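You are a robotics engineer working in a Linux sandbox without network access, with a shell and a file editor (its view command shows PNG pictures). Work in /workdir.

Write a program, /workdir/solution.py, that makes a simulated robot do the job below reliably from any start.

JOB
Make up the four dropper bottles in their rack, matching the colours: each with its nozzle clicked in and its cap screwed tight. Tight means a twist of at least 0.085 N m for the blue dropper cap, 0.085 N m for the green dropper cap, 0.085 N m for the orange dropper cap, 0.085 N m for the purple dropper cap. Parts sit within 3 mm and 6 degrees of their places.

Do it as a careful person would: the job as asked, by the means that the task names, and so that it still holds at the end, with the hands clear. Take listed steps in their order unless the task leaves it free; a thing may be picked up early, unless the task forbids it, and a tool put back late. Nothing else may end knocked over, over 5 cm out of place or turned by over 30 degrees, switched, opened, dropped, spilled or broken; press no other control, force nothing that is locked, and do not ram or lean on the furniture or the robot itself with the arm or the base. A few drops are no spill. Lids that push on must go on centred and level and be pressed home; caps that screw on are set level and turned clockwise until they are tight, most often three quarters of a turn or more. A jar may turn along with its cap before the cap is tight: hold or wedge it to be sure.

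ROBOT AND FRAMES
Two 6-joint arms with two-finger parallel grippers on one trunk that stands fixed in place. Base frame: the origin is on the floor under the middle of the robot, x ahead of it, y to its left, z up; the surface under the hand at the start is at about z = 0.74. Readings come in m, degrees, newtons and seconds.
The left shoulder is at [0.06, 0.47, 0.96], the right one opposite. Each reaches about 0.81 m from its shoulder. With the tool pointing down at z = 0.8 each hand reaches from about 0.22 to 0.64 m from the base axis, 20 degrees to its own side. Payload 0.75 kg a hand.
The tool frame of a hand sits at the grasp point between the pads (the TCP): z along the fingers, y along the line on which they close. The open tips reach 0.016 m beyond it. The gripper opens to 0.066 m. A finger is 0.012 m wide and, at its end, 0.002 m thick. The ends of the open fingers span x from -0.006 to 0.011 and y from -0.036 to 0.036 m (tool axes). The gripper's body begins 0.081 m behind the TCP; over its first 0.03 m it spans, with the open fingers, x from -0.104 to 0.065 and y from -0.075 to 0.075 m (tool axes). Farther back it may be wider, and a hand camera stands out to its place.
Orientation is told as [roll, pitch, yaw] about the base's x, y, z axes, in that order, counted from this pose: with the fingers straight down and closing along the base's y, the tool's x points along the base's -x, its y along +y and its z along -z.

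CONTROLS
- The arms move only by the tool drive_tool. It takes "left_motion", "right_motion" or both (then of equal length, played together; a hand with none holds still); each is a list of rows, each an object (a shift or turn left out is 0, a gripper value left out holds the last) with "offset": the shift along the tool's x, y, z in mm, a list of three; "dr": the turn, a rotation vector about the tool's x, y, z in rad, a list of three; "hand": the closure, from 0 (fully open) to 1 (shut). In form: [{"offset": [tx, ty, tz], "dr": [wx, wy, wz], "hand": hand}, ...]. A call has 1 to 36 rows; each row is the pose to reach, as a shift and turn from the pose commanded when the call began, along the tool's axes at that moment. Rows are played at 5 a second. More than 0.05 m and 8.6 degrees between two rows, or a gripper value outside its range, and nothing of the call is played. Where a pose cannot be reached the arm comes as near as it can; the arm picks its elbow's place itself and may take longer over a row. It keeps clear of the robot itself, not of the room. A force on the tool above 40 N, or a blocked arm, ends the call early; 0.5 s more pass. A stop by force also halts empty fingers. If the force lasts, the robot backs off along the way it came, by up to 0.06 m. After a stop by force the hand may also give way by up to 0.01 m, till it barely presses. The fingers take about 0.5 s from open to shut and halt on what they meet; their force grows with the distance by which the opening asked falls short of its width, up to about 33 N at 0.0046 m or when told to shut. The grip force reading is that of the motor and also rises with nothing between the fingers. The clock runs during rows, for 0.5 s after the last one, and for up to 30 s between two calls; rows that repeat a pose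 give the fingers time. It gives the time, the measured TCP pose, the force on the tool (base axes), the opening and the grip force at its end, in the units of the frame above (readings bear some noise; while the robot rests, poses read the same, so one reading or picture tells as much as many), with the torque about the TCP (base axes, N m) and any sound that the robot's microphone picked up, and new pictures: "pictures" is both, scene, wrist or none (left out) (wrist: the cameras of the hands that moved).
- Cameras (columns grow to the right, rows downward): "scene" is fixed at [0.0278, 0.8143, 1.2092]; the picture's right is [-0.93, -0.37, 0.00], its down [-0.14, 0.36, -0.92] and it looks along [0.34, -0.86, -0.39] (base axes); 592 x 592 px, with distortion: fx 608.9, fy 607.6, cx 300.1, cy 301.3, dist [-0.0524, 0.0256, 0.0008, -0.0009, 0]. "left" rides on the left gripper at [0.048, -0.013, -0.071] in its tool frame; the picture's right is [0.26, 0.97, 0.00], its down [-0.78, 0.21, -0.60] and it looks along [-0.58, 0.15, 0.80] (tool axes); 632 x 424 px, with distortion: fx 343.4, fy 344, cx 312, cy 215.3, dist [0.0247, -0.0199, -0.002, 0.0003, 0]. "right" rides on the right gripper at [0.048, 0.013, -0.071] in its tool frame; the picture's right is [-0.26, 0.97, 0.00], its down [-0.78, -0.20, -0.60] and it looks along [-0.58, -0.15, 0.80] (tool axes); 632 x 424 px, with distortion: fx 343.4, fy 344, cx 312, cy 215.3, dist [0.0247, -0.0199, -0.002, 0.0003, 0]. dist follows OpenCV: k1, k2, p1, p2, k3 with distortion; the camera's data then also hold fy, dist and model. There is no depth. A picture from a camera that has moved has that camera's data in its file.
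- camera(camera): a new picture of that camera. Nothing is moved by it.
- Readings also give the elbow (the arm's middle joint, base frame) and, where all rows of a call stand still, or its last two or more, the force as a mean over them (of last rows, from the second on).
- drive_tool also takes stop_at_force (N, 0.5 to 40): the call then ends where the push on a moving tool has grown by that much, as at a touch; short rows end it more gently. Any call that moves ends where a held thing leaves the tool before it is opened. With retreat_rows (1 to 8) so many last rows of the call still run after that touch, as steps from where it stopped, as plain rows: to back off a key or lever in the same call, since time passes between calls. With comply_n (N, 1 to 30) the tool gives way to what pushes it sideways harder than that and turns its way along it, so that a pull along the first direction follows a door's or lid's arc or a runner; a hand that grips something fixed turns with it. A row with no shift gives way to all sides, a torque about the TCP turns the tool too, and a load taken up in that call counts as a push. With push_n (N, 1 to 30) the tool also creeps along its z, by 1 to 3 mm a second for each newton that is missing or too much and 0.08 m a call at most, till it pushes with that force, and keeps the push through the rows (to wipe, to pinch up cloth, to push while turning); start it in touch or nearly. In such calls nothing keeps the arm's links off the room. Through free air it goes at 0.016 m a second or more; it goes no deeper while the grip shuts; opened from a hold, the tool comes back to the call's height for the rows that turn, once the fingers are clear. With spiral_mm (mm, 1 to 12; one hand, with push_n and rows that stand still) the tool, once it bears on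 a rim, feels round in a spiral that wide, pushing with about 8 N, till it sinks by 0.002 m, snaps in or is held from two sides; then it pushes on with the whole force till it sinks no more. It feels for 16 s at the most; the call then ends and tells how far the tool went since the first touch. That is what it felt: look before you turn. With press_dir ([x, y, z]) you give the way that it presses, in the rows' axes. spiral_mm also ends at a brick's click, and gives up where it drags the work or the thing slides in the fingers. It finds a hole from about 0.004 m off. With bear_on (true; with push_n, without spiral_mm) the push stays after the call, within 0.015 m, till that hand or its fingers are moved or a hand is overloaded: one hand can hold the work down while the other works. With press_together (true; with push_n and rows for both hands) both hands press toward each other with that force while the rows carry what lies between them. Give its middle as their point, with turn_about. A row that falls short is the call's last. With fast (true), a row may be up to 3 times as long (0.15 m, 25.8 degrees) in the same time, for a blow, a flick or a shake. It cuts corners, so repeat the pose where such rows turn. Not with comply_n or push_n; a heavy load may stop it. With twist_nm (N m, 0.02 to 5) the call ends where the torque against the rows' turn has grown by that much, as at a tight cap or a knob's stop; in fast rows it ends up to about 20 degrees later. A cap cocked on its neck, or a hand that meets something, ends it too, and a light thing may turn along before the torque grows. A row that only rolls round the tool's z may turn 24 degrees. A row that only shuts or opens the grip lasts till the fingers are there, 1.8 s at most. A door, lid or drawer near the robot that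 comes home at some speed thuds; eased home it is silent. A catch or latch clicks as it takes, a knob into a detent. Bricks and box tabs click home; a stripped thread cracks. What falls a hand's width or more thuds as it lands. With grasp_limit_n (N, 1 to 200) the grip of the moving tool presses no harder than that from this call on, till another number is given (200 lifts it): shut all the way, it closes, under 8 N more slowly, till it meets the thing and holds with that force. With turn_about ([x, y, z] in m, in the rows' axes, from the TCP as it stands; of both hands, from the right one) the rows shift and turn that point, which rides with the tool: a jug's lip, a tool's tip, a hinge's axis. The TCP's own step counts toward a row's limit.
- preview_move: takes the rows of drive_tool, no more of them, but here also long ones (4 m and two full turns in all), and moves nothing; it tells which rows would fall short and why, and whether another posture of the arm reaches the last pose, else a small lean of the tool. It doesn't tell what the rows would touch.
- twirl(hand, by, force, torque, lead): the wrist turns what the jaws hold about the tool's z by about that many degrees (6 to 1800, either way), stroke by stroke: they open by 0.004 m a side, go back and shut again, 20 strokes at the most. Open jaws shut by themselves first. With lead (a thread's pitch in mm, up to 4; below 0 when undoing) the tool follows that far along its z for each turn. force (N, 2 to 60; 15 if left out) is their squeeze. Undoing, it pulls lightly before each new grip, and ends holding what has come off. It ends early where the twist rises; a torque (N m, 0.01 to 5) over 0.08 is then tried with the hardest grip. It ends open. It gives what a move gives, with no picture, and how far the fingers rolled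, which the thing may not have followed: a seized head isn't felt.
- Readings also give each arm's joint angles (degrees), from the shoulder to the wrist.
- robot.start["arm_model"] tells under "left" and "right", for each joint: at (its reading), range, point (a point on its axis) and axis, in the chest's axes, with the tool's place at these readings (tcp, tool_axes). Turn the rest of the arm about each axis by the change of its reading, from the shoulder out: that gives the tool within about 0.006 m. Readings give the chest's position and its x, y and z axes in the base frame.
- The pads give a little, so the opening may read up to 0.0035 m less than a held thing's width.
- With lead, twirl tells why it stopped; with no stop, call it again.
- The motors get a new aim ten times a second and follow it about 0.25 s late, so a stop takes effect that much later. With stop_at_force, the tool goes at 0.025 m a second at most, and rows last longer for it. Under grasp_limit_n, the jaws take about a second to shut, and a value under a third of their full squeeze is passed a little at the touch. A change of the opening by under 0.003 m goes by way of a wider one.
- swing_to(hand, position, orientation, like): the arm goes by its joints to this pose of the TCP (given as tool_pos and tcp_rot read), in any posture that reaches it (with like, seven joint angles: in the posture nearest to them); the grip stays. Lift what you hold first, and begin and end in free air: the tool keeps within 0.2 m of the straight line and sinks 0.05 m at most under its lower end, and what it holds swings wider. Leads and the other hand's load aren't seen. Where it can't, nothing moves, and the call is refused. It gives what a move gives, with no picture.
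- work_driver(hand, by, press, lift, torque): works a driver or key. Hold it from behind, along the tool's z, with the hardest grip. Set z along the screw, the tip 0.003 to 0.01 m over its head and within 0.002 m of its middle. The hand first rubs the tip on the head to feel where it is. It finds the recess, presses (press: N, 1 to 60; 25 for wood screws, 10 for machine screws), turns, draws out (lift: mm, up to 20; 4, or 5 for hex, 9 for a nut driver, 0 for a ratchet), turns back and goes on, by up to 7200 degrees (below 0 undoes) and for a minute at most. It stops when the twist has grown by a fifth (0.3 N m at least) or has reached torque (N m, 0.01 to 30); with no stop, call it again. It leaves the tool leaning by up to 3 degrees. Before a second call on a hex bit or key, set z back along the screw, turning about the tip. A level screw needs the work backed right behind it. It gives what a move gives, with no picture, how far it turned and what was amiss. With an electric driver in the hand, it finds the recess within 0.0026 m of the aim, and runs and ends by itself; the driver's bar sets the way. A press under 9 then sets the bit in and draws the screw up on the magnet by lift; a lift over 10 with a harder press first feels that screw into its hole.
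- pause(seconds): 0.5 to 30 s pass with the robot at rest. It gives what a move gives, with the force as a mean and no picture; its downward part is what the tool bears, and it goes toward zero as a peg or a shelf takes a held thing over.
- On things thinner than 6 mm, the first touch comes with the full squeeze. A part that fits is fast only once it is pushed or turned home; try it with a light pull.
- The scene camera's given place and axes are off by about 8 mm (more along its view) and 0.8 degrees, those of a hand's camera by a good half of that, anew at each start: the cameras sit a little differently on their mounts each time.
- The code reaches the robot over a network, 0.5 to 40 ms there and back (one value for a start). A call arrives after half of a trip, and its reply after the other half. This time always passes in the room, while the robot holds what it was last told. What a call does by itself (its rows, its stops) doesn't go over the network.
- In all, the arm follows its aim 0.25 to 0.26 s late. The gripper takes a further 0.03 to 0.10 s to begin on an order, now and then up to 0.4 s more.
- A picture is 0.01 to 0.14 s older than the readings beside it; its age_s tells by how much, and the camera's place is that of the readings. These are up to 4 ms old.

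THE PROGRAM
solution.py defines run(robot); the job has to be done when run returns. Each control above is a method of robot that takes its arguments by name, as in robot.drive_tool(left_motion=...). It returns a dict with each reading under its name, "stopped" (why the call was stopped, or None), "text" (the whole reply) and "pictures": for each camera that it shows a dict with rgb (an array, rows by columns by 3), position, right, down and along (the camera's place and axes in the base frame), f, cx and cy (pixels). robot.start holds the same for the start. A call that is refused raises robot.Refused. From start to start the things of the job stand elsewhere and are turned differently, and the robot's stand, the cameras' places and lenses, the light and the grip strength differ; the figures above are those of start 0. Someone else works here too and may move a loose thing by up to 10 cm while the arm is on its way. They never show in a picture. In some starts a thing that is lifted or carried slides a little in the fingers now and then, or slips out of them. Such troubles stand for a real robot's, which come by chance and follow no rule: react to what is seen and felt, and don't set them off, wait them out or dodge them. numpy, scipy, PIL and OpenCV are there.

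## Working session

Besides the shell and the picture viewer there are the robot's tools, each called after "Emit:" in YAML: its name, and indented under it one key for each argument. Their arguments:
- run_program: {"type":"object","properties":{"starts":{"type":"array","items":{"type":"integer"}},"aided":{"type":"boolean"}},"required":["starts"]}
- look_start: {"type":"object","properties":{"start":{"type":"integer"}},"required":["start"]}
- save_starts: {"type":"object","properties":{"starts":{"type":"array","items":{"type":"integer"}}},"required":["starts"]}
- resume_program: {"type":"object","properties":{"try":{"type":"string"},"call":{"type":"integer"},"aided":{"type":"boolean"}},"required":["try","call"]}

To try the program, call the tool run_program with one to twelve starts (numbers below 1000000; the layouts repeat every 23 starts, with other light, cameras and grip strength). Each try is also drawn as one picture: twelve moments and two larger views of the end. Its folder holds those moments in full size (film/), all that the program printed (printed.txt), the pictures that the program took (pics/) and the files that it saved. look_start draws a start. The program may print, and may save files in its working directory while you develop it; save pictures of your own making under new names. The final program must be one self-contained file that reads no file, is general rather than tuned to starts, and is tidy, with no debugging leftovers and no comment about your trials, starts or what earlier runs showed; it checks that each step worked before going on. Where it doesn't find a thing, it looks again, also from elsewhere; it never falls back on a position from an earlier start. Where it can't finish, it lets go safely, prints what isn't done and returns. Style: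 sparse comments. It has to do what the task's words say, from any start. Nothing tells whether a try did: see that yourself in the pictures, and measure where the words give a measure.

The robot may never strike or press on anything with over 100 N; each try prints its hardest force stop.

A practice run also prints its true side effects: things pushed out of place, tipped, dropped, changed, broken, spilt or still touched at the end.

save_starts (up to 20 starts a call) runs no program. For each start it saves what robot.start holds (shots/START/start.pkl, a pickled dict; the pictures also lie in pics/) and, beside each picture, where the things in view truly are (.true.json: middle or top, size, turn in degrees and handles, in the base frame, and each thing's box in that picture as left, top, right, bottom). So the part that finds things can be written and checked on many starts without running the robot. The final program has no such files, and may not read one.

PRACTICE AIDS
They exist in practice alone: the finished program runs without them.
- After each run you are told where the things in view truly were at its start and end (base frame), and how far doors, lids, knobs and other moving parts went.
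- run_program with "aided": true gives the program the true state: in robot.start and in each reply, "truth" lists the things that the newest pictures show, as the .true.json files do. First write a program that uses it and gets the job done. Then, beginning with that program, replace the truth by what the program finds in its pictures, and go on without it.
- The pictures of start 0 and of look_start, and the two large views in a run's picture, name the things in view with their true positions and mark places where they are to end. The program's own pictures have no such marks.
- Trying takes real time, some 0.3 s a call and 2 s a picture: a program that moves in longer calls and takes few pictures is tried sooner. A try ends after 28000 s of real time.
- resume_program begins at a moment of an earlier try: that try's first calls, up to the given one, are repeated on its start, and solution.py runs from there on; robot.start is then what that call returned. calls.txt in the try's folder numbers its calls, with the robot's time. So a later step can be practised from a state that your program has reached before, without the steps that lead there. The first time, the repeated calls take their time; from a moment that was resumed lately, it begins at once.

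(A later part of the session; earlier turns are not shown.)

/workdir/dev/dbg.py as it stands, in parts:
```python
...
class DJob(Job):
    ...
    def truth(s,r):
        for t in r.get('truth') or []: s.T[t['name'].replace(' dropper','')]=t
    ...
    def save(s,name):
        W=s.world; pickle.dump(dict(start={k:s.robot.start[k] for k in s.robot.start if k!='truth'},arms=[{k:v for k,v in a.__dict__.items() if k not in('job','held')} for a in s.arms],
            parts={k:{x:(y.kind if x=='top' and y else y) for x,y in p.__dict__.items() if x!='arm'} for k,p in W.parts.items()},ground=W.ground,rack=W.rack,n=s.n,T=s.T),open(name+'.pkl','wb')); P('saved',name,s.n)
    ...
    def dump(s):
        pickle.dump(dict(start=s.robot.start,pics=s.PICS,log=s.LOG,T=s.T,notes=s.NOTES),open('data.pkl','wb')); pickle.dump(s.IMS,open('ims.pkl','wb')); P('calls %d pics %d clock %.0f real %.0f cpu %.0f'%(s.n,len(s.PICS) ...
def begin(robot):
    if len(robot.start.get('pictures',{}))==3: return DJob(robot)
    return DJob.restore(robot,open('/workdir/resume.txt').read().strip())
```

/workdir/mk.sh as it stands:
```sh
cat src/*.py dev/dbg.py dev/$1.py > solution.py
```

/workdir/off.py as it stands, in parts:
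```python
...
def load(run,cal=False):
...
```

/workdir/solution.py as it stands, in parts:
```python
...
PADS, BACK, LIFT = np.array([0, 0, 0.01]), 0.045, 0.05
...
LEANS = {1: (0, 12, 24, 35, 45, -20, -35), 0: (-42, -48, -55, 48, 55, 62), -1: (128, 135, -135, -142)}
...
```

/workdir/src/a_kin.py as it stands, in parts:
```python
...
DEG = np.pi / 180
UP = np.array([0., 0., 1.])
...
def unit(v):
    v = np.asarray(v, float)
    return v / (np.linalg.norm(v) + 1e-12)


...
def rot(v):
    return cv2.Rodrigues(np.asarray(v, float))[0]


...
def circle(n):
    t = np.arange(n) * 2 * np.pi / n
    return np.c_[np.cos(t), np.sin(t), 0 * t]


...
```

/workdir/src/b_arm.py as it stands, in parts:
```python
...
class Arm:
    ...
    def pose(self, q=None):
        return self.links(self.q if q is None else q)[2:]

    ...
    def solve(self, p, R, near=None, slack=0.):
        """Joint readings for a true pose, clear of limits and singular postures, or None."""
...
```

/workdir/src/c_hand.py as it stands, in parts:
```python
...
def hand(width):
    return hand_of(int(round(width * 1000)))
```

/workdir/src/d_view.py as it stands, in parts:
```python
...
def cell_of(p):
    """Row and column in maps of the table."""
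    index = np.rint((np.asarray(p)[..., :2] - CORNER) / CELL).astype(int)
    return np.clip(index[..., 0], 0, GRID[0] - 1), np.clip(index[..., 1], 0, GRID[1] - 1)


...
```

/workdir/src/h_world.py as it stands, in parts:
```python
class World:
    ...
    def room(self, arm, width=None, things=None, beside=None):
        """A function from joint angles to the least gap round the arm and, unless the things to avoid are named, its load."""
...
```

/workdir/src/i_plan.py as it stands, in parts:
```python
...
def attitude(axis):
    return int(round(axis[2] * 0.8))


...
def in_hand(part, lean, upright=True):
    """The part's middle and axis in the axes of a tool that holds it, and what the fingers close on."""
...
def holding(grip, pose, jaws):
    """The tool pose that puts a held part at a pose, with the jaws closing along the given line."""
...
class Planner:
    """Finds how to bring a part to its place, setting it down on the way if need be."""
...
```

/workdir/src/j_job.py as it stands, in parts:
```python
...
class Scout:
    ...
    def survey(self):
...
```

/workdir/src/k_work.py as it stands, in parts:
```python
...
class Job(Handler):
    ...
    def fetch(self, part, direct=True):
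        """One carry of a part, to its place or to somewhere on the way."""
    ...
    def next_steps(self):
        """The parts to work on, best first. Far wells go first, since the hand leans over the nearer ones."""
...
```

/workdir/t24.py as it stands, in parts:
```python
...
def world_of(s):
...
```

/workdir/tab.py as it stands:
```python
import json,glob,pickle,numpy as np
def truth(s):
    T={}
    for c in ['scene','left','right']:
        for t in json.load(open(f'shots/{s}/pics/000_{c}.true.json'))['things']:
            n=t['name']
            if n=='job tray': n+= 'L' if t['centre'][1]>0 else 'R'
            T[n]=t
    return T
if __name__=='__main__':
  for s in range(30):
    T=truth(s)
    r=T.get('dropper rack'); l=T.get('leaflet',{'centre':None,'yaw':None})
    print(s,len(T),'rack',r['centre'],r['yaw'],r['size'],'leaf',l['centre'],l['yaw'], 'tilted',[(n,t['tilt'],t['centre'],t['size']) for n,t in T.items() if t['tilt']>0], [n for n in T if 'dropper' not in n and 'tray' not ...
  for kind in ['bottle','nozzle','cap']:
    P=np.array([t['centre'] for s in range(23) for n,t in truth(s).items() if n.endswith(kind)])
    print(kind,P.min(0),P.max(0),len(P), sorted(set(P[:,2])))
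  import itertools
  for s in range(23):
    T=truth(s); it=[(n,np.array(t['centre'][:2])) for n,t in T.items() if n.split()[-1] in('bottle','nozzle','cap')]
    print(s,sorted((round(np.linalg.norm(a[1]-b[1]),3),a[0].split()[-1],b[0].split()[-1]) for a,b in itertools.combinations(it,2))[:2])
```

```bash
cd /workdir; cat src/k_work.py; cat dev/dbg.py; cat dev/g1.py; cat t24.py; cat off.py; cat o.sh
```

```text
SQUEEZE = {'bottle': 24, 'nozzle': 28, 'cap': 24}
GIRTH = {'bottle': (0.025, 0.033), 'nozzle': (0.007, 0.016), 'cap': (0.0165, 0.024)}


class Handler(Scout):
    """Picks parts up and puts them down."""

    def holds(self, arm):
        return arm.handle is not None and GIRTH[arm.handle][0] < arm.width < GIRTH[arm.handle][1]

    def check_grip(self, arm, part):
        if not self.holds(arm):
            raise Fault('the %s is not in the fingers' % part.name)

    def hover(self, arm, q):
        """The view from just short of a grip."""
        p, R = arm.pose(q)
        self.travel(arm, arm.solve(p - BACK * R[:, 2], R, q, 4 * DEG))
        return self.look(arm)

    def close_on(self, arm, part, grip, pose):
        jaws = arm.pose(arm.target)[1][:, 1]
        if attitude(pose[1]) == 0:
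            jaws = np.cross(pose[1], UP) * np.sign(np.cross(pose[1], UP) @ jaws)
        p, R = holding(grip, pose, jaws)
        arm.settle(p - 0.014 * R[:, 2], R, PADS, 0.0015, 0.002, 4)
        arm.move(p - 0.002 * R[:, 2], R)
        arm.settle(p, R, PADS, 0.0009, 0.001, 6)
        arm.handle = grip.handle
        arm.grip(0, SQUEEZE[grip.handle])
        self.check_grip(arm, part)

    def entrust(self, arm, part, pose):
        """From now on the part rides with this hand."""
        p, R = arm.pose()
        if part.arm:
            part.arm.held = None
        part.p, part.axis, part.arm, arm.held = (pose[0] - p) @ R * [1, 0, 1], unit(pose[1] @ R * [1, 0, 1]), arm, part
        part.placed = False
        self.note('gripped', part, part.p, part.axis, 0, None)

    def release(self, arm):
        part, width = arm.held, OPENING[arm.handle]
        if part:
            part.p, part.axis = part.pose()
            part.arm = arm.held = None
        arm.relax()
        arm.grip(width)
        arm.handle = None
        arm.shift(-BACK * arm.pose()[1][:, 2])

    def pick(self, arm, part, grip, q):
        """Pick a part up. Returns False if it turns out to lie elsewhere."""
        self.free_hand(arm, OPENING[grip.handle])
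        view, before = self.hover(arm, q), part.pose()
        p, axis, score = fit_resting(part, [view], *before, (.008, .005, .003, .001, .001))
        self.note('hover', part, p, axis, score, view)
        if score < 0.55:
            if part.placed:
                raise Fault('the %s is not where it was' % part.name)
            part.lost = True
            self.spot([view], [part])
            return False
        part.p, part.axis = p, axis
        if norm(p - before[0]) > 0.01 or axis @ before[1] < np.cos(12 * DEG):
            return False
        self.close_on(arm, part, grip, (p, axis))
        self.entrust(arm, part, (p, axis))
        arm.shift(LIFT * UP)
        return True

    def weigh_up(self, arm, view):
        """Measure how the held part sits in the fingers."""
        part = arm.held
        self.check_grip(arm, part)
        pose = part.pose(view.tcp, view.tool)
        p, axis, score = part.fit([view], *pose, [.001, .0004, .001, .02, .04, .02], view.tool)
        self.note('held', part, p, axis, score, view)
        if score < 0.35:
            raise Fault('the %s has slipped in the fingers' % part.name)
        part.p, part.axis = (p - view.tcp) @ view.tool, axis @ view.tool

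    def above(self, arm, pose, height):
        """The tool pose that holds the part over a pose."""
        return holding((arm.held.p, arm.held.axis), (pose[0] + height * UP, pose[1]), arm.pose(arm.target)[1][:, 1])

    def bring(self, arm, pose, mark):
        """Carry the held part to over a pose, look at the marked points from beside it, and see how the part sits."""
        part = arm.held
        stance = Planner(self.world, part).stance(arm, Grip(part.p, part.axis, arm.handle), pose)
        if stance is None:
            raise Fault('no room to put down the ' + part.name)
        p, R = arm.pose(stance[1])
        gap, views = self.world.room(arm), []
        for up, back, aside in itertools.product((0.025, 0.035, 0.05, 0.065), (0, 0.012, 0.025, 0.04, 0.055), (0, -0.02, 0.02)):
            at = p + up * UP - back * np.cross(UP, R[:, 1]) + aside * R[:, 1]
            q, local = arm.solve(at, R, stance[1], 2 * DEG), (mark - at) @ R
            if q is not None and gap(q) > 0.006:
                sight = (local - arm.cam_p) @ arm.cam_R
                seen = ~hand(arm.width).hides(arm.cam_p, local, 0.002, part) & (abs(sight[:, :2]) < sight[:, 2:] * [0.8, 0.55]).all(1)
                views.append((seen.mean() - 4 * norm(at - p), q))
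        if not views:
            raise Fault('no room to put down the ' + part.name)
        self.travel(arm, max(views, key=lambda view: view[0])[1])
        view = self.look(arm)
        self.weigh_up(arm, view)
        return view

    def go_over(self, arm, pose, height):
        """Bring the held part to a height over a pose, crossing high up."""
        part = arm.held
        arm.move(*self.above(arm, pose, max(height + 0.008, part.pose()[0][2] - pose[0][2] - 0.003)))
        arm.settle(*self.above(arm, pose, height), part.p - part.axis * part.height / 2)

    def set_down(self, arm, pose):
        part = arm.held
        self.bring(arm, pose, pose[0][None])
        self.go_over(arm, pose, 0.004)
        arm.plunge(0.01)
        self.release(arm)
        part.p, part.axis = np.r_[part.p[:2], pose[0][2]], pose[1]

    def put_away(self, arm):
        """Set the held part down on the nearest free spot."""
        part = arm.held
        planner = Planner(self.world, part)
        for axis, spot in itertools.product([UP] + attitudes(part.kind, True), planner.spots()):
            pose = spot + UP * part.depth(axis), axis
            if planner.stance(arm, Grip(part.p, part.axis, arm.handle), pose):
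                return self.set_down(arm, pose)
        raise Fault('no room to put down the ' + part.name)


# Roll joint's give, in N m per radian, and the twist to aim for: about twice what is asked.
ROLL_STIFFNESS, TIGHT = 8., 0.18


class Job(Handler):
    """Makes up the bottles."""

    def sight_rack(self, view):
        rack = self.world.rack
        for _ in range(2):
            rings = {colour: ring_rays(view, colour, well(rack, colour)) for colour in HUES}
            if sum(map(len, rings.values())) < 12:
                raise Fault('the rack is not where it was')
            rack = fit_rack([(view, rings)], rack)
        self.note('rack', None, rack, ring_misses(view, rings, rack), [len(r) for r in rings.values()], view)
        self.world.set_rack(rack)

    def sight_bottle(self, view, bottle):
        """Measure a bottle that stands in its well."""
        home = self.world.home(bottle)
        p, axis, score = bottle.fit([view], np.r_[bottle.p[:2], home[2]], UP, [.005, .005, .0012, .01, .01, .01])
        self.note('home', bottle, p, axis, score, view)
        if score < 0.45 or norm(p - home) > 0.007:
            raise Fault('the %s is not in its well' % bottle.name)
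        bottle.p, bottle.axis = p, UP

    def lower_into(self, arm, home):
        """Lower the held part past its rim to where it rests, feeling round for the opening if need be."""
        part = arm.held
        rim, rest = RIM[part.kind], REST[part.kind]
        reach = (home - arm.shoulder) * [1, 1, 0]
        slant = (arm.shoulder[2] - home[2]) * reach / (reach @ reach)
        self.go_over(arm, (home + slant * (0.005 if part.kind == 'nozzle' else 0.001), UP), rim + 0.0035)
        (p, R), height = arm.pose(), np.inf
        over = lambda: part.pose()[0][2] - home[2]
        self.note('over', part, *part.pose(), over(), None)
        for ways in [[]] + [radius * arc for radius in (0.0015, 0.003, 0.0045) for arc in np.split(circle(12), 4)]:
            if len(ways):
                arm.press(3, [(p + way, R) for way in ways])
            if rest + 0.007 < over() < height - 0.002:
                arm.relax()
                arm.sink(over() - rest - 0.004)
            arm.plunge(0.01)
            height = over()
            self.note('felt', part, *part.pose(), height, None)
            if height < 0.6 * rim + 0.4 * rest:
                return
        raise Fault('the %s does not go in' % part.name)

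    def seat_bottle(self, arm, bottle):
        if bottle.capped and not bottle.tight:
            self.tighten(arm, bottle)
        self.sight_rack(self.bring(arm, (self.world.home(bottle), UP), well(self.world.rack, bottle.colour) + RING * circle(12)))
        self.lower_into(arm, self.world.home(bottle))
        self.release(arm)
        self.sight_bottle(self.look(arm), bottle)
        bottle.placed = True

    def bring_to_bottle(self, arm, part, heights):
        """Lower a nozzle or cap onto its bottle, sighting the bottle at these heights over its middle."""
        bottle = self.world.bottle_for(part)
        mark = np.vstack([bottle.p + UP * z + 0.008 * circle(8) for z in heights])
        self.sight_bottle(self.bring(arm, (bottle.p + UP * SEAT[part.kind], UP), mark), bottle)
        self.lower_into(arm, bottle.p + UP * SEAT[part.kind])
        return bottle

    def seat_nozzle(self, arm, nozzle):
        self.sounds = ''
        try:
            self.bring_to_bottle(arm, nozzle, [0.034])
            for force in range(6, 25, 2):
                if 'snap' not in self.sounds:
                    arm.press(force)
                    self.note('press %d' % force, nozzle, *nozzle.pose(), nozzle.pose()[0][2] - self.world.bottle_for(nozzle).p[2] - SEAT['nozzle'], None)
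        finally:
            if 'snap' in self.sounds:
                self.world.bottle_for(nozzle).take_on(nozzle)
        if not nozzle.placed:
            raise Fault('the %s does not click in' % nozzle.name)
        self.release(arm)
        self.sight_bottle(self.look(arm), self.world.bottle_for(nozzle))

    def seat_cap(self, arm, cap):
        """Set a cap on and run it down its thread, stroke by stroke."""
        bottle = self.bring_to_bottle(arm, cap, [0.035, 0.05])
        middle, jaws = cap.pose()[0] - 0.001 * UP, bearing(arm.pose()[1][:, 1])
        grip = cap.p * [1, 0, 1], unit(cap.axis * [1, 0, 1]) if abs(lean_of(cap.axis)) > 3 * DEG else -UP
        room = self.world.room(arm, 0.032, [part for part in self.world.standing() if part is not bottle])
        step, spans = 7.5 * DEG, []
        pose = lambda k: holding(grip, (middle, UP), heading(jaws + k * step))
        for way in (-1, 1):
            k, before = 0, arm.q
            while (q := arm.solve(*pose(k + way), before)) is not None and room(q) > 0.003 and abs(q - before).max() < 20 * DEG:
                k, before = k + way, q
            spans.append(k)
        if spans[1] - spans[0] < 3:
            raise Fault('no room to turn the ' + cap.name)
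        bottle.take_on(cap)
        k = 0
        for _ in range(int(min(460 * DEG / step, 8 * (spans[1] - spans[0])) / 4)):
            if k == spans[0]:
                arm.relax()
                arm.grip(0.032)
                arm.follow(arm.through(map(pose, range(k, spans[1] + 1))))
                k = spans[1]
                arm.settle(*pose(k), grip[0], 0.001, 0.0015, 5)
                arm.grip(0, SQUEEZE['cap'])
            self.check_grip(arm, cap)
            stop = max(k - 4, spans[0])
            arm.press(4, [pose(j) for j in range(k - 1, stop - 1, -1)])
            k = stop
            self.note('turn', cap, arm.pose()[0] + arm.pose()[1] @ grip[0], UP, 0, None)
        self.release(arm)
        self.sight_bottle(self.look(arm), bottle)

    def join_in(self, arm, bottle, grip, q):
        """Grip a bottle that the other hand holds. Returns its pose as this arm sees it."""
        view = self.hover(arm, q)
        p, axis, score = bottle.fit([view], *bottle.pose(), [.005] * 3 + [.04] * 3, reaches=(.01, .006, .003, .001, .001))
        self.note('join', bottle, p, axis, score, view)
        self.check_grip(bottle.arm, bottle)
        if score < 0.4:
            raise Fault('the %s is not seen in the other hand' % bottle.name)
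        self.close_on(arm, bottle, grip, (p, axis))
        return p, axis

    def tighten(self, arm, bottle):
        """A bottle spins in its well, so the other hand holds it beside the rack for the last twist."""
        holder, lean = self.world.other(arm), round(lean_of(bottle.axis) / DEG)
        there, side, to_hold, to_twist = Planner(self.world, bottle).meeting(arm, in_hand(bottle, lean))
        self.travel(arm, there)
        self.weigh_up(arm, self.look(arm))
        holder.grip(OPENING['bottle'])
        self.entrust(holder, bottle, self.join_in(holder, bottle, side, to_hold))
        self.release(arm)
        pose = self.join_in(arm, bottle, in_hand(bottle, 0), to_twist)
        self.twist(arm, bottle)
        self.release(arm)
        self.entrust(arm, bottle, self.join_in(arm, bottle, in_hand(bottle, lean), there))
        self.release(holder)
        self.park(holder)

    def twist(self, arm, bottle):
        """Roll the hand clockwise until it feels the cap tight, or the pads slip under nearly as much twist."""
        start, roll = arm.target, np.eye(6)[5] * 6 * DEG
        for _ in range(8):
            loads = []
            for k in range(1, 17):
                arm.follow([start + k * roll])
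                loads.append(arm.torque @ arm.pose()[1][:, 2])
                self.note('twist', bottle, arm.torque @ arm.pose()[1][:, 2], (arm.target[5] - arm.q[5]) / DEG, 0, None)
                if k == 16:
                    bottle.tight = True
                    return
            arm.relax()
            arm.grip(0.032)
            arm.follow([start])
            arm.grip(0, SQUEEZE['cap'])
            self.check_grip(arm, bottle)
        raise Fault('the %s does not get tight' % bottle.top.name)

    def fetch(self, part, direct=True):
        """One carry of a part, to its place or to somewhere on the way."""
        if part.lost:
            self.find(part)
        arm, grip, q, pose = Planner(self.world, part).plan(direct)
        if self.pick(arm, part, grip, q):
            if pose is None:
                getattr(self, 'seat_' + part.kind)(arm, part)
            else:
                self.set_down(arm, pose)

    def next_steps(self):
        """The parts to work on, best first. Far wells go first, since the hand leans over the nearer ones."""
        world, steps = self.world, []
        for bottle in world.bottles:
            stage = 0 if not bottle.placed else 1 if not bottle.top else 2 if not bottle.capped else 3 if not bottle.tight else 4
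            if stage < 4:
                part = world.parts[('bottle', 'nozzle', 'cap', 'bottle')[stage], bottle.colour]
                home = world.home(part)
                steps.append(((part.faults, stage, -norm(home - self.nearer(home if part.lost else part.p).shoulder)), part))
        return [part for _, part in sorted(steps, key=lambda step: step[0])]


import pickle, time, traceback
np.set_printoptions(precision=1,suppress=True,linewidth=200)
OUT=open('out.txt','w')
def P(*a): print(*a,file=OUT,flush=True)
def overlay(v,part,p,axis,size=240):
    c=v.project(p); half=(part.height*0.7+0.012+0.01*bool(part.top))*v.K[0,0]/max(.03,(p-v.eye)@v.axes[:,2]); k=size/2/half
    im=cv2.warpAffine(v.rgb[...,::-1].copy(),np.array([[k,0,size/2-k*c[0]],[0,k,size/2-k*c[1]]]),(size,size),flags=cv2.INTER_CUBIC)
    im=((im/255.)**.7*255).astype(np.uint8)
    for col,pts,uv,n in part.outline(v,p,axis):
        s=v.sees(pts,0.0004,part); o=v.edges(col,uv,n,2)
        for u,nn,ss,oo in zip(uv,n,s,o):
            cv2.circle(im,tuple(int(x) for x in np.clip(((u-c)*k+size/2)*4,-9999,9999)),4,(0,255,255) if ss and abs(oo)<1 else (0,0,255) if ss else (255,255,0),-1,cv2.LINE_AA,2)
    return im
class DJob(Job):
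    def __init__(s,robot):
        s.T={}; s.n=0; s.LOG=[]; s.PICS=[]; s.NOTES=[]; s.IMS=[]; s.truth(robot.start); s.r=robot.start; s.t0=time.time(); super().__init__(robot)
    def truth(s,r):
        for t in r.get('truth') or []: s.T[t['name'].replace(' dropper','')]=t
    def call(s,what,**kw):
        pre=[(a.aim.copy(),a.q.copy(),a.way.copy(),a.target.copy(),a.trim.copy(),a.push.copy()) for a in s.arms]
        try: r=super().call(what,**kw)
        except Exception as e: P('   !!',s.n,what,repr(e)[:200]); raise
        s.n+=1; s.r=r; s.truth(r)
        s.LOG.append((what,kw,{k:v for k,v in r.items() if k not in('pictures','text','truth')},pre,[a.q.copy() for a in s.arms]))
        if r.get('stopped') or r.get('heard'): P('   !',s.n,what,r.get('stopped'),r.get('heard'))
        return r
    def look(s,arm):
        s.call('pause',seconds=0.5); pic=s.call('camera',camera=arm.name)['pictures'][arm.name]; s.PICS.append((s.n,arm.name,pic,arm.q.copy(),arm.width,dict(s.T),arm.errors.copy()))
        v=View(arm,pic); v.n=s.n; v.rgb=cv2.undistort(np.asarray(pic['rgb']),v.K,np.asarray(pic['dist'],float)); return v
    def note(s,what,part,p,axis,score,view):
        s.NOTES.append((s.n,what,part and part.name,p,axis,score,dict(s.T)))
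        if part is None: P(s.n,what,(p[:2]*1e3),'%.1f'%(p[2]/DEG),'rms %.2f'%np.sqrt(np.mean(axis**2)),score); return
        if what in('twist','turn'):
            c,b=s.T[part.colour+' cap'],s.T[part.colour+' bottle']
            P(s.n,what,'rel %d bot y%d t%d'%((c['yaw']-b['yaw']+180)%360-180,b['yaw'],b['tilt']),'dz %.0f'%((c['centre'][2]-b['centre'][2])*1e3),'T %.2f lag %.2f'%(p,axis) if what=='twist' else p*1e3); return
        t=s.T.get(part.name); a=part.arm
        d='' if not t or what=='gripped' else 'err %s t%d y%d'%((p-t['centre'])*1e3,t['tilt'],t['yaw'])
        loc=''
        if a: tp,R=a.pose(); lp,la=(p,axis) if what=='gripped' else ((p-tp)@R,axis@R); loc='%s loc %s lean %.0f/%.0f w %.1f F %.0f'%(a.name[0],lp*1e3,np.arctan2(-la[0],-la[2])/DEG,la[1]/DEG,a.width*1e3,a.force[2])
        if a and what[:5] in('press','felt'): loc='F %.0f defl %s push %s'%(a.force[2],((a.aim-a.q-lag(a.q,0))/DEG)[1:5],(a.push/DEG)[1:5])
        P(s.n,what,part.name,'' if what=='gripped' else p*1e3,'%.2f'%score if view or what=='stock' else '%.1f'%(score*1e3),d,loc)
        if view:
            im=overlay(view,part,p,axis); cv2.putText(im,'%d %s %.2f'%(s.n,what,score),(3,14),0,.5,(0,255,0),1); s.IMS.append(im)
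    def save(s,name):
        W=s.world; pickle.dump(dict(start={k:s.robot.start[k] for k in s.robot.start if k!='truth'},arms=[{k:v for k,v in a.__dict__.items() if k not in('job','held')} for a in s.arms],
            parts={k:{x:(y.kind if x=='top' and y else y) for x,y in p.__dict__.items() if x!='arm'} for k,p in W.parts.items()},ground=W.ground,rack=W.rack,n=s.n,T=s.T),open(name+'.pkl','wb')); P('saved',name,s.n)
    @classmethod
    def restore(cls,robot,file):
        S=pickle.load(open(file,'rb')); now=robot.start; robot.start=S['start']; s=cls(robot); s.n=S['n']; s.T=S['T']
        for a,d in zip(s.arms,S['arms']): a.__dict__.update(d)
        for k,d in S['parts'].items():
            p=s.world.parts[k]; p.__dict__.update({x:y for x,y in d.items() if x in('p','axis','lost','placed','tight','faults')})
            if d.get('top'): p.top=s.world.parts[d['top'],k[1]]
            if d.get('done') and k[0]=='bottle': p.placed=True
            elif d.get('done'): s.world.parts['bottle',k[1]].take_on(p)
        s.world.ground=S['ground']; s.world.set_rack(S['rack']); return s
    def dump(s):
        pickle.dump(dict(start=s.robot.start,pics=s.PICS,log=s.LOG,T=s.T,notes=s.NOTES),open('data.pkl','wb')); pickle.dump(s.IMS,open('ims.pkl','wb')); P('calls %d pics %d clock %.0f real %.0f cpu %.0f'%(s.n,len(s.PICS),s.r.get('clock',0),time.time()-s.t0,time.process_time()))
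def begin(robot):
    if len(robot.start.get('pictures',{}))==3: return DJob(robot)
    return DJob.restore(robot,open('/workdir/resume.txt').read().strip())
def run(robot):
    J=begin(robot)
    try:
        if J.world.rack is None: J.survey(); J.save('survey')
        for part in [p for kind in PROFILES for p in J.order(kind)]:
            if part.done: continue
            for k in range(5):
                if not part.done: J.fetch(part)
            J.save(part.name.replace(' ','_'))
    except Exception: P(traceback.format_exc()[-420:])
    finally: J.dump()
from off import *
from tab import truth
import time,sys
def tpose(t):
    y=t['yaw']*DEG; k=t['tilt']*DEG
    return np.array(t['centre']),np.array([np.sin(k)*np.cos(y),np.sin(k)*np.sin(y),np.cos(k)])
def world_of(s):
    T=truth(s); W=World([L,Rr]); r=T['dropper rack']; rack=np.r_[r['centre'][:2],r['yaw']*DEG]; G=np.full(GRID,TABLE)
    for k in('job trayL','job trayR'):
        if k in T:
            i=within_box(np.array(T[k]['centre']),T[k]['yaw']*DEG,T[k]['size'][:2]); G[i>-.002]=TRAY_RIM; G[i>.008]=TRAY_FLOOR
            if k[-1]=='R': G[(i>0)&(abs((CELLS-T[k]['centre'][:2])@heading(T[k]['yaw']*DEG+np.pi/2)[:2]-.047)<.019)]=TRAY_STRIP
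    l=T.get('leaflet')
    if l:
        loc=(CELLS-l['centre'][:2])@rz(l['yaw']*DEG)[:2,:2]; G=np.where(abs(loc[...,0])<.225,np.maximum(G,np.minimum(TABLE+(loc[...,1]+.103)*1.5,1.01)),G)
    W.ground=G; W.set_rack(rack)
    for (k,c),P in W.parts.items():
        t=T.get('%s dropper %s'%(c,k))
        if t: P.p,P.axis=tpose(t)
    return W
if __name__=='__main__':
  L.q,Rr.q=L.rest,Rr.rest
  for s in map(int,sys.argv[1:]) if sys.argv[1:] else range(23):
    W=world_of(s); out=''; t0=time.time()
    def go(P,direct=True):
        global out
        for n in range(5 if direct else 1):
            try: arm,g,q,to=Planner(W,P).plan(direct)
            except Fault: out+='FAIL(%s %s)'%(P.name,P.p); return None,None
            out+='%s%.0f'%(arm.name[0],lean_of(g.axis)/DEG)
            if to is None: return arm,g
            P.p,P.axis=to
    for P in W.parts.values():
        if P.kind!='bottle' and P.p is not None and Planner(W,P).shut_in(): out+=' move %s:'%P.name; go(P,False)
    for (k,c),P in W.parts.items():
        out+=' '
        if P.p is None: out+='?'
        else: go(P)
        P.p,P.axis=W.home(P),UP
        if k!='bottle': W.bottle_for(P).take_on(P)
    out+=' |'
    for b in W.bottles:
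        out+=' '; arm,g=go(b)
        try: m=Planner(W,b).meeting(arm,g); out+='@%s'%','.join('%.0f'%(x*100) for x in W.other(arm).pose(m[2])[0])
        except Fault: out+='NOMEET'
    print(s,'%.0fs'%(time.time()-t0),out,flush=True)
import types,pickle,glob; DBG=0
exec(''.join(open(f).read() for f in sorted(glob.glob('/workdir/src/*.py'))))
np.set_printoptions(precision=2,suppress=True,linewidth=170)
st=pickle.load(open('/workdir/shots/4/start.pkl','rb'))
job=types.SimpleNamespace(robot=types.SimpleNamespace(start=st)); L,Rr=Arm(job,'left'),Arm(job,'right')
def load(run,cal=False):
    D=pickle.load(open(run+'/data.pkl','rb')); job=types.SimpleNamespace(robot=types.SimpleNamespace(start=D['start']))
    A=[Arm(job,'left'),Arm(job,'right')]; V=[]
    for n,name,pic,q,w,T,err in D['pics']:
        a=A[name=='right']; a.q,a.width=q,w
        if cal: a.set_errors(err)
        v=View(a,pic); v.n=n; v.T=T; v.rgb=cv2.undistort(pic['rgb'],v.K,np.asarray(pic['dist'],float)); V.append(v)
    D['n0']=D['pics'][0][0]-1-next(i for i,l in enumerate(D['log']) if l[0]=='camera')
    return D,A,V
def overlay(v,part,p,axis,size=300,half=None):
    c=v.project(p); half=half or (part.height*0.75+0.004)*v.K[0,0]/((p-v.eye)@v.axes[:,2]); k=size/2/half
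    im=cv2.warpAffine(v.rgb[...,::-1].copy(),np.array([[k,0,size/2-k*c[0]],[0,k,size/2-k*c[1]]]),(size,size),flags=cv2.INTER_CUBIC)
    for col,pts,uv,n in part.outline(v,p,axis):
        s=v.sees(pts,0.0004,part); o=v.edges(col,uv,n,2)
        for u,nn,ss,oo in zip(uv,n,s,o):
            cv2.circle(im,tuple(int(x) for x in ((u-c)*k+size/2)*4),4,(0,255,255) if ss and abs(oo)<1 else (0,0,255) if ss else (255,255,0),-1,cv2.LINE_AA,2)
    return im
d=$(ls -d runs/${1}* | tail -1); echo $d; grep -v "^  \+[\^~]\|^saved" $d/out.txt | cut -c1-170
```

```bash
cd /workdir; cat > t36.py <<'EOF'
from t24 import *
L.q,Rr.q=L.rest,Rr.rest
for s,c in((8,'green'),(11,'green'),(21,'blue'),(6,None),(20,None)):
    W=world_of(s); T=truth(s)
    for P in W.parts.values():
        if P.kind=='nozzle' and P.p is not None and attitude(P.axis)==0:
            print(s,P.name,P.p*1e3,P.axis,T[P.colour+' dropper nozzle'],'h',W.heights[cell_of(P.p+0.012*circle(8))])
            pl=Planner(W,P)
            for arm in W.arms:
              for lean in LEANS[0,1]+LEANS[0,0]:
                g=in_hand(P,lean,False); room=pl.room(arm,g.handle,P.p,False)
                for turn in(0,180):
                    p,R=holding(g,P.pose(),rot(P.axis*turn*DEG)@unit(np.cross(P.axis,UP)))
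                    if R[2,2]>-.3: continue
                    q=arm.solve(p,R)
                    if q is not None:
                        near=[arm.solve(p + way, R, q) for way in (-BACK * R[:, 2], LIFT * UP)]
                        print('   ',arm.name,lean,'tilt %.0f'%(np.arccos(-R[2,2])/DEG),'gap %.1f'%(room(q)*1e3),[None if n is None else round(room(n)*1e3,1) for n in near],'tipz %.1f'%((p+hand(.028).skin@R.T)[:,2].min()*1e3))
EOF
python t36.py
```

```text
8 green nozzle [ 415. -307.  750.] [-0.53  0.82 -0.19] {'name': 'green dropper nozzle', 'centre': [0.415, -0.307, 0.75], 'size': [0.014, 0.014, 0.024], 'yaw': 123.0, 'tilt': 101, 'foot_top_z': [0.74, 0.761]} h [0.74 0.74 0.74 0.74 0.74 0.75 0.75 0.75]
    right -42 tilt 59 gap -16.0 [np.float64(-8.7), np.float64(19.2)] tipz 737.3
    right -48 tilt 53 gap -11.8 [np.float64(-0.8), np.float64(25.7)] tipz 744.7
    right -51 tilt 50 gap -8.1 [np.float64(3.1), np.float64(29.1)] tipz 744.6
    right 48 tilt 53 gap -15.4 [np.float64(-0.8), np.float64(25.7)] tipz 724.6
    right 55 tilt 46 gap -3.4 [np.float64(8.3), np.float64(33.9)] tipz 743.3
    right 59 tilt 42 gap 1.3 [np.float64(13.4), np.float64(38.7)] tipz 744.6
    right 62 tilt 39 gap 2.4 [np.float64(17.3), np.float64(42.5)] tipz 744.6
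    right 90 tilt 11 gap -2.3 [np.float64(47.4), np.float64(47.7)] tipz 742.6
    right 65 tilt 36 gap -1.2 [np.float64(18.7), np.float64(43.1)] tipz 741.2
    right 115 tilt 14 gap -3.7 [np.float64(41.5), np.float64(46.3)] tipz 742.3
    right -90 tilt 11 gap -2.3 [np.float64(47.4), np.float64(47.7)] tipz 742.6
    right -65 tilt 36 gap -1.2 [np.float64(18.7), np.float64(43.1)] tipz 741.2
    right -115 tilt 14 gap -3.7 [np.float64(41.5), np.float64(46.3)] tipz 742.3
11 green nozzle [424. -44. 746.] [ 0.98  0.05 -0.19] {'name': 'green dropper nozzle', 'centre': [0.424, -0.044, 0.746], 'size': [0.014, 0.014, 0.024], 'yaw': 3.0, 'tilt': 101, 'foot_top_z': [0.734, 0.758], 'box': [343, 137, 362, 152]} h [0.74 0.74 0.76 0.74 0.74 0.74 0.74 0.74]
    right 115 tilt 14 gap -17.7 [np.float64(26.0), np.float64(32.3)] tipz 738.3
    right -115 tilt 14 gap -17.7 [np.float64(26.0), np.float64(32.3)] tipz 738.3
21 blue nozzle [ 549. -390.  750.] [ 0.27 -0.94 -0.19] {'name': 'blue dropper nozzle', 'centre': [0.549, -0.39, 0.75], 'size': [0.014, 0.014, 0.024], 'yaw': -74.0, 'tilt': 101, 'foot_top_z': [0.738, 0.762], 'box': [202, 229, 212, 243]} h [0.74 0.74 0.74 0.76 0.76 0.76 0.74 0.74]
    right -42 tilt 59 gap -8.6 [None, np.float64(41.4)] tipz 737.3
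    right -48 tilt 53 gap -7.7 [np.float64(25.7), np.float64(42.3)] tipz 744.7
    right -51 tilt 50 gap -7.3 [np.float64(27.5), np.float64(42.7)] tipz 744.6
    right 48 tilt 53 gap -15.4 [np.float64(11.7), np.float64(34.6)] tipz 724.6
    right 55 tilt 46 gap -6.6 [np.float64(29.8), np.float64(43.4)] tipz 743.3
    right 59 tilt 42 gap -6.0 [np.float64(31.4), np.float64(44.0)] tipz 744.6
    right 62 tilt 39 gap -5.5 [np.float64(33.5), np.float64(44.5)] tipz 744.6
    right 90 tilt 11 gap -7.4 [np.float64(36.8), np.float64(42.6)] tipz 742.6
    right 65 tilt 36 gap -8.8 [np.float64(31.2), np.float64(41.2)] tipz 741.2
    right 115 tilt 14 gap -7.7 [np.float64(36.0), np.float64(42.3)] tipz 742.3
    right -90 tilt 11 gap -7.4 [np.float64(36.8), np.float64(42.6)] tipz 742.6
    right -65 tilt 36 gap -8.8 [np.float64(31.2), np.float64(41.2)] tipz 741.2
    right -115 tilt 14 gap -7.7 [np.float64(36.0), np.float64(42.3)] tipz 742.3
6 purple nozzle [ 573. -289.  746.] [ 0.89  0.41 -0.19] {'name': 'purple dropper nozzle', 'centre': [0.573, -0.289, 0.746], 'size': [0.014, 0.014, 0.024], 'yaw': 25.0, 'tilt': 101, 'foot_top_z': [0.736, 0.757], 'box': [416, 196, 427, 211]} h [0.74 0.74 0.74 0.74 0.74 0.74 0.74 0.74]
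    right 90 tilt 11 gap -78.8 [np.float64(-52.7), np.float64(-28.8)] tipz 738.6
    right 115 tilt 14 gap 4.3 [np.float64(22.4), np.float64(23.7)] tipz 738.3
20 green nozzle [ 492. -151.  750.] [ 0.24  0.95 -0.19] {'name': 'green dropper nozzle', 'centre': [0.492, -0.151, 0.75], 'size': [0.014, 0.014, 0.024], 'yaw': 76.0, 'tilt': 101, 'foot_top_z': [0.74, 0.761], 'box': [351, 188, 363, 209]} h [0.74 0.74 0.74 0.74 0.74 0.74 0.74 0.74]
    right 90 tilt 11 gap 4.6 [np.float64(44.0), np.float64(54.6)] tipz 742.6
    right 115 tilt 14 gap 4.3 [np.float64(48.0), np.float64(54.3)] tipz 742.3
    right -90 tilt 11 gap 4.6 [np.float64(44.0), np.float64(54.6)] tipz 742.6
    right -115 tilt 14 gap 4.3 [np.float64(48.0), np.float64(54.3)] tipz 742.3
```

```bash
cd /workdir; ls shots/8/pics shots/11/pics; python - <<'EOF'
import cv2,glob,json,numpy as np
ims=[]
for s in(8,11,21):
    row=[]
    for cam in('scene','right','left'):
        f=glob.glob('shots/%d/pics/*%s.png'%(s,cam))[0]; im=cv2.imread(f)
        T=json.load(open(f.replace('.png','.true.json')))
        T=T if isinstance(T,list) else T.get('things',T)
        n={8:'green',11:'green',21:'blue'}[s]+' dropper nozzle'
        t=[t for t in T if t['name']==n and 'box' in t]
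        if t:
            b=t[0]['box']; c=((b[0]+b[2])/2,(b[1]+b[3])/2); k=3.5
            row.append(cv2.warpAffine(im,np.array([[k,0,200-k*c[0]],[0,k,200-k*c[1]]]),(400,400),flags=cv2.INTER_CUBIC))
        else: row.append(cv2.resize(im,(400,400)))
    ims.append(np.hstack(row))
cv2.imwrite('v/m.png',np.vstack(ims))
from tab import truth
for s in(8,11,21):
    for k,t in truth(s).items():
        if 'dropper' not in k or 'rack' in k: print(s,k,t['centre'],t['size'],t['yaw'])
EOF
```

```text
shots/11/pics:
000_left.json
000_left.png
000_left.true.json
000_right.json
000_right.png
000_right.true.json
000_scene.json
000_scene.png
000_scene.true.json

shots/8/pics:
000_left.json
000_left.png
000_left.true.json
000_right.json
000_right.png
000_right.true.json
000_scene.json
000_scene.png
000_scene.true.json
8 dropper rack [0.47, 0.089, 0.751] [0.236, 0.064, 0.022] -100.0
8 job trayL [0.486, 0.339, 0.746] [0.2, 0.21, 0.012] -90.0
8 job trayR [0.475, -0.223, 0.748] [0.2, 0.21, 0.016] -90.0
11 dropper rack [0.436, 0.087, 0.751] [0.236, 0.064, 0.022] -95.0
11 job trayL [0.434, 0.399, 0.746] [0.2, 0.21, 0.012] -88.0
11 job trayR [0.425, -0.173, 0.748] [0.2, 0.21, 0.016] -90.0
11 leaflet [0.693, 0.086, 0.873] [0.42, 0.193, 0.265] -89.0
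21 dropper rack [0.46, -0.03, 0.751] [0.236, 0.064, 0.022] -84.0
21 job trayL [0.408, 0.248, 0.746] [0.2, 0.21, 0.012] -94.0
21 job trayR [0.475, -0.323, 0.748] [0.2, 0.21, 0.016] -90.0
21 leaflet [0.74, -0.074, 0.873] [0.42, 0.193, 0.265] -87.0
```

View /workdir/v/m.png

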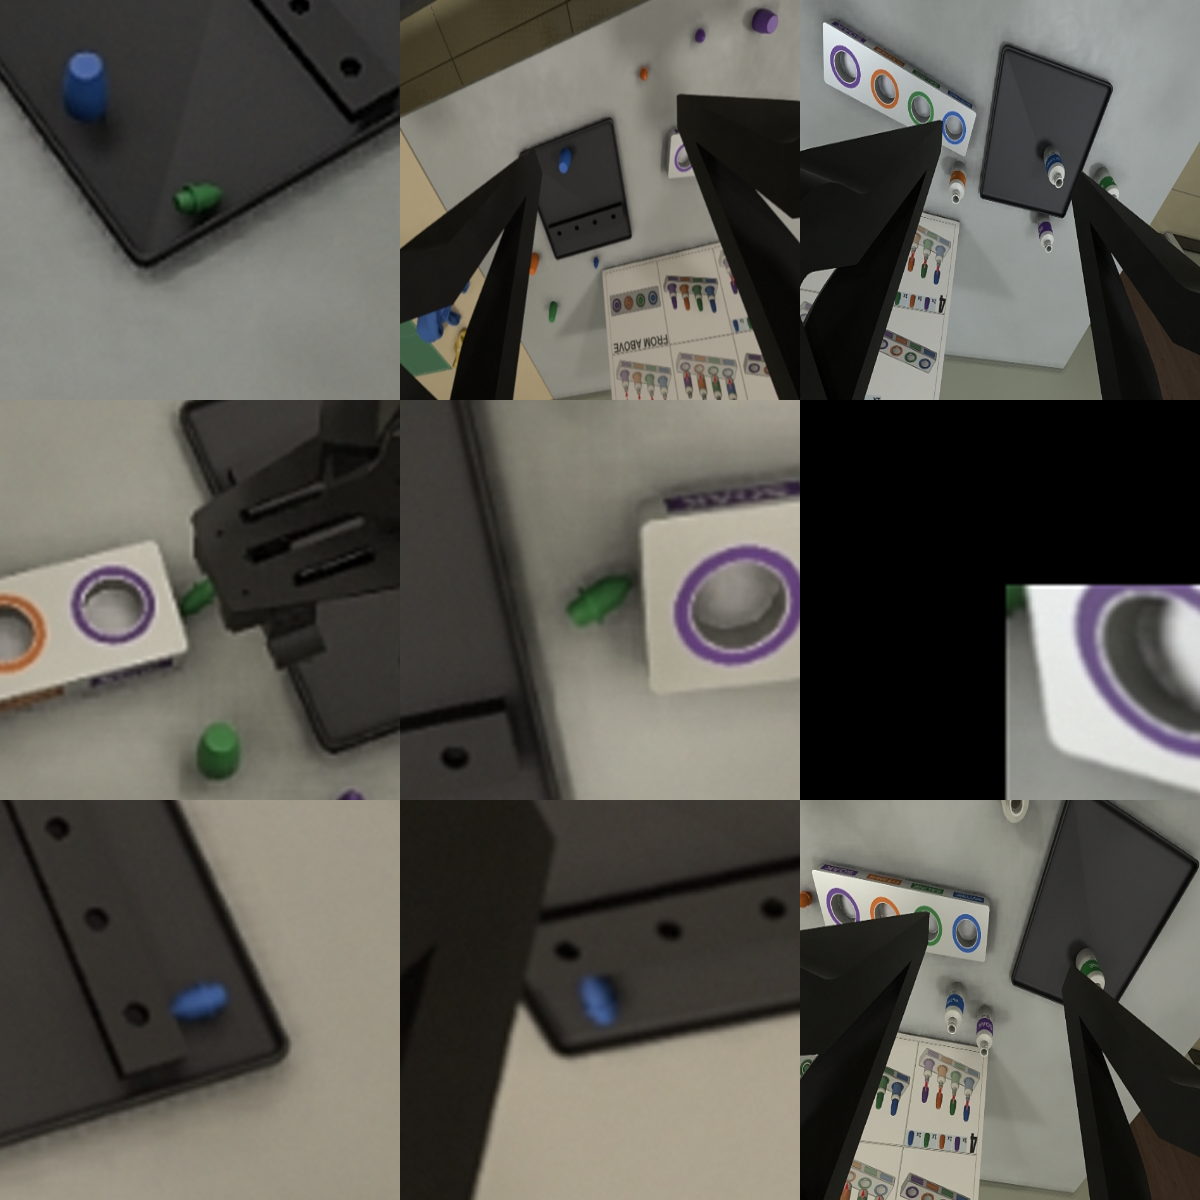

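```bash
cd /workdir; cat > dev/g2.py <<'EOF'
def run(robot):
    J=begin(robot)
    try:
        if J.world.rack is None: J.survey(); J.save('survey')
        for k in range(STEPS):
            steps=J.next_steps()
            if ONLY: steps=[p for p in steps if p.colour in ONLY]
            if not steps: break
            part=steps[0]; J.fetch(part)
            J.save('n%d'%J.n); P('--',J.n,part.name)
    except Exception: P(traceback.format_exc()[-520:])
    finally: J.dump()
STEPS,ONLY=2,['purple']
EOF
sh mk.sh g2; cat resume.txt
```

```text
/workdir/runs/022_start4/purple_nozzle.pkl
```

Emit:
resume_program:
  try: "022_start4"
  call: 342
  aided: true

```text
start 4: the program ran to its end; ended at 358 s after 52 calls; force stops 0; side effects: drop cap purple is still touched; picture: runs/026_start4/film.png
truly, at the start (base frame, m): dropper rack middle [0.463, 0.049, 0.751], turned -90.0 degrees; blue dropper bottle middle [0.388, 0.194, 0.774], turned -1.0 degrees; green dropper bottle middle [0.545, 0.198, 0.774], turned 35.0 degrees; orange dropper bottle middle [0.446, 0.514, 0.774], turned 62.0 degrees; purple dropper bottle middle [0.307, 0.2, 0.774], turned -166.0 degrees; blue dropper nozzle middle [0.577, 0.024, 0.752], turned -136.0 degrees; blue dropper cap middle [0.462, -0.259, 0.762], turned 116.0 degrees; green dropper nozzle middle [0.34, -0.073, 0.752], turned 56.0 degrees; green dropper cap middle [0.365, 0.081, 0.758], turned 152.0 degrees; orange dropper nozzle middle [0.597, 0.103, 0.752], turned 156.0 degrees; orange dropper cap middle [0.448, -0.116, 0.758], turned -164.0 degrees; purple dropper nozzle middle [0.6, -0.073, 0.752], turned -139.0 degrees; purple dropper cap middle [0.568, -0.248, 0.762], turned -69.0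 degrees; job tray middle [0.475, 0.347, 0.746], turned -90.0 degrees; job tray middle [0.485, -0.277, 0.748], turned -74.0 degrees
truly, at the end (base frame, m): dropper rack middle [0.463, 0.049, 0.751], turned -90.0 degrees; blue dropper bottle middle [0.465, 0.136, 0.78], turned -16.0 degrees; green dropper bottle middle [0.465, 0.078, 0.78], turned 8.0 degrees; orange dropper bottle middle [0.464, 0.02, 0.78], turned 8.0 degrees; purple dropper bottle middle [0.465, -0.038, 0.78], turned 41.0 degrees; blue dropper nozzle middle [0.577, 0.024, 0.752], turned -136.0 degrees; green dropper cap middle [0.365, 0.081, 0.758], turned 152.0 degrees; purple dropper cap middle [0.463, -0.04, 0.834], turned -45.0 degrees; job tray middle [0.485, -0.277, 0.748], turned -74.0 degrees; leaflet middle [0.743, 0.065, 0.873], turned -89.0 degrees; job tray middle [0.475, 0.347, 0.746], turned -90.0 degrees
```

```bash
cd /workdir; sh o.sh
```

```text
runs/026_start4
347 hover purple cap [ 569.9 -244.1  761.8] 0.89 err [ 1.9  3.9 -0.2] t0 y-69 
352 gripped purple cap  0.0  r loc [-2.  -0.   4.1] lean 24/0 w 20.9 F 2
357 held purple cap [457.3 -12.9 860.4] 0.63 err [0.3 3.1 0.4] t1 y-46 r loc [-2.1  0.6  3.7] lean 24/1 w 20.9 F 4
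357 home purple bottle [463.6 -35.2 780.2] 0.79 err [-0.4  2.8  0.2] t0 y41 
363 over purple cap [463.9 -35.3 838. ] 16.7 err [ 0.9  3.7 -0. ] t1 y-46 r loc [-2.9  0.4  3.9] lean 24/1 w 20.9 F -4
370 felt purple cap [465.7 -33.7 833.8] 12.5 err [ 0.7  4.3 -0.2] t1 y-46 F 6 defl [ 1.3  0.2 -0.2  0.3] push [ 0.4  0.2 -0.   0.2]
372 felt purple cap [464.  -35.2 834. ] 12.8 err [1.  3.8 1. ] t1 y-46 F 5 defl [ 1.3 -0.1  0.1  0.2] push [ 0.4  0.2 -0.   0.2]
374 felt purple cap [463.8 -35.4 833.9] 12.6 err [0.8 3.6 0.9] t1 y-46 F 5 defl [ 1.5 -0.1 -0.   0.4] push [ 0.4  0.2 -0.   0.2]
376 felt purple cap [462.5 -36.1 834. ] 12.7 err [ 0.5  3.9 -0. ] t1 y-46 F 5 defl [ 1.3 -0.2  0.1  0.4] push [ 0.4  0.2 -0.   0.2]
378 felt purple cap [465.2 -34.1 833.7] 12.4 err [ 1.2  3.9 -0.3] t1 y-46 F 6 defl [ 1.3  0.1 -0.2  0.5] push [ 0.4  0.2 -0.   0.2]
380 felt purple cap [465.6 -33.6 833.8] 12.6 err [ 0.6  4.4 -0.2] t1 y-46 F 5 defl [ 1.3  0.1 -0.3 -0.1] push [ 0.4  0.2 -0.   0.2]
382 felt purple cap [462.6 -35.2 834.1] 12.8 err [0.6 3.8 0.1] t0 y-46 F 4 defl [ 1.3 -0.1  0.1  0.2] push [ 0.4  0.2 -0.   0.2]
384 felt purple cap [461.7 -36.9 834.1] 12.9 err [0.7 4.1 0.1] t1 y-46 F 4 defl [ 1.3 -0.   0.2  0.4] push [ 0.4  0.2 -0.   0.2]
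386 felt purple cap [465.3 -35.  833.8] 12.6 err [ 1.3  4.  -0.2] t1 y-46 F 8 defl [ 1.2  0.4 -0.4 -0.2] push [ 0.4  0.2 -0.   0.2]
388 felt purple cap [466.7 -32.9 834. ] 12.8 err [0.7 4.1 0. ] t1 y-46 F 4 defl [ 1.2  0.1 -0.2 -0.2] push [ 0.4  0.2 -0.   0.2]
390 felt purple cap [461.7 -34.7 834.1] 12.9 err [0.7 4.3 0.1] t1 y-46 F 6 defl [ 1.2 -0.   0.3  0. ] push [ 0.4  0.2 -0.   0.2]
392 felt purple cap [461.7 -37.  834.1] 12.9 err [0.7 4.  0.1] t1 y-46 F 5 defl [ 1.2  0.3 -0.2  0.5] push [ 0.4  0.2 -0.   0.2]
394 felt purple cap [464.1 -35.7 834.1] 12.8 err [1.1 4.3 0.1] t1 y-45 F 6 defl [ 1.1  0.5 -0.3 -0.6] push [ 0.4  0.2 -0.   0.2]
    getattr(self, 'seat_' + part.kind)(arm, part)
  File "solution.py", line 1515, in seat_cap
    bottle = self.bring_to_bottle(arm, cap, [0.035, 0.05])
  File "solution.py", line 1494, in bring_to_bottle
    self.lower_into(arm, bottle.p + UP * SEAT[part.kind])
  File "solution.py", line 1478, in lower_into
    raise Fault('the %s does not go in' % part.name)
<run_path>.Fault: the purple cap does not go in

calls 394 pics 2 clock 358 real 119 cpu 1
```

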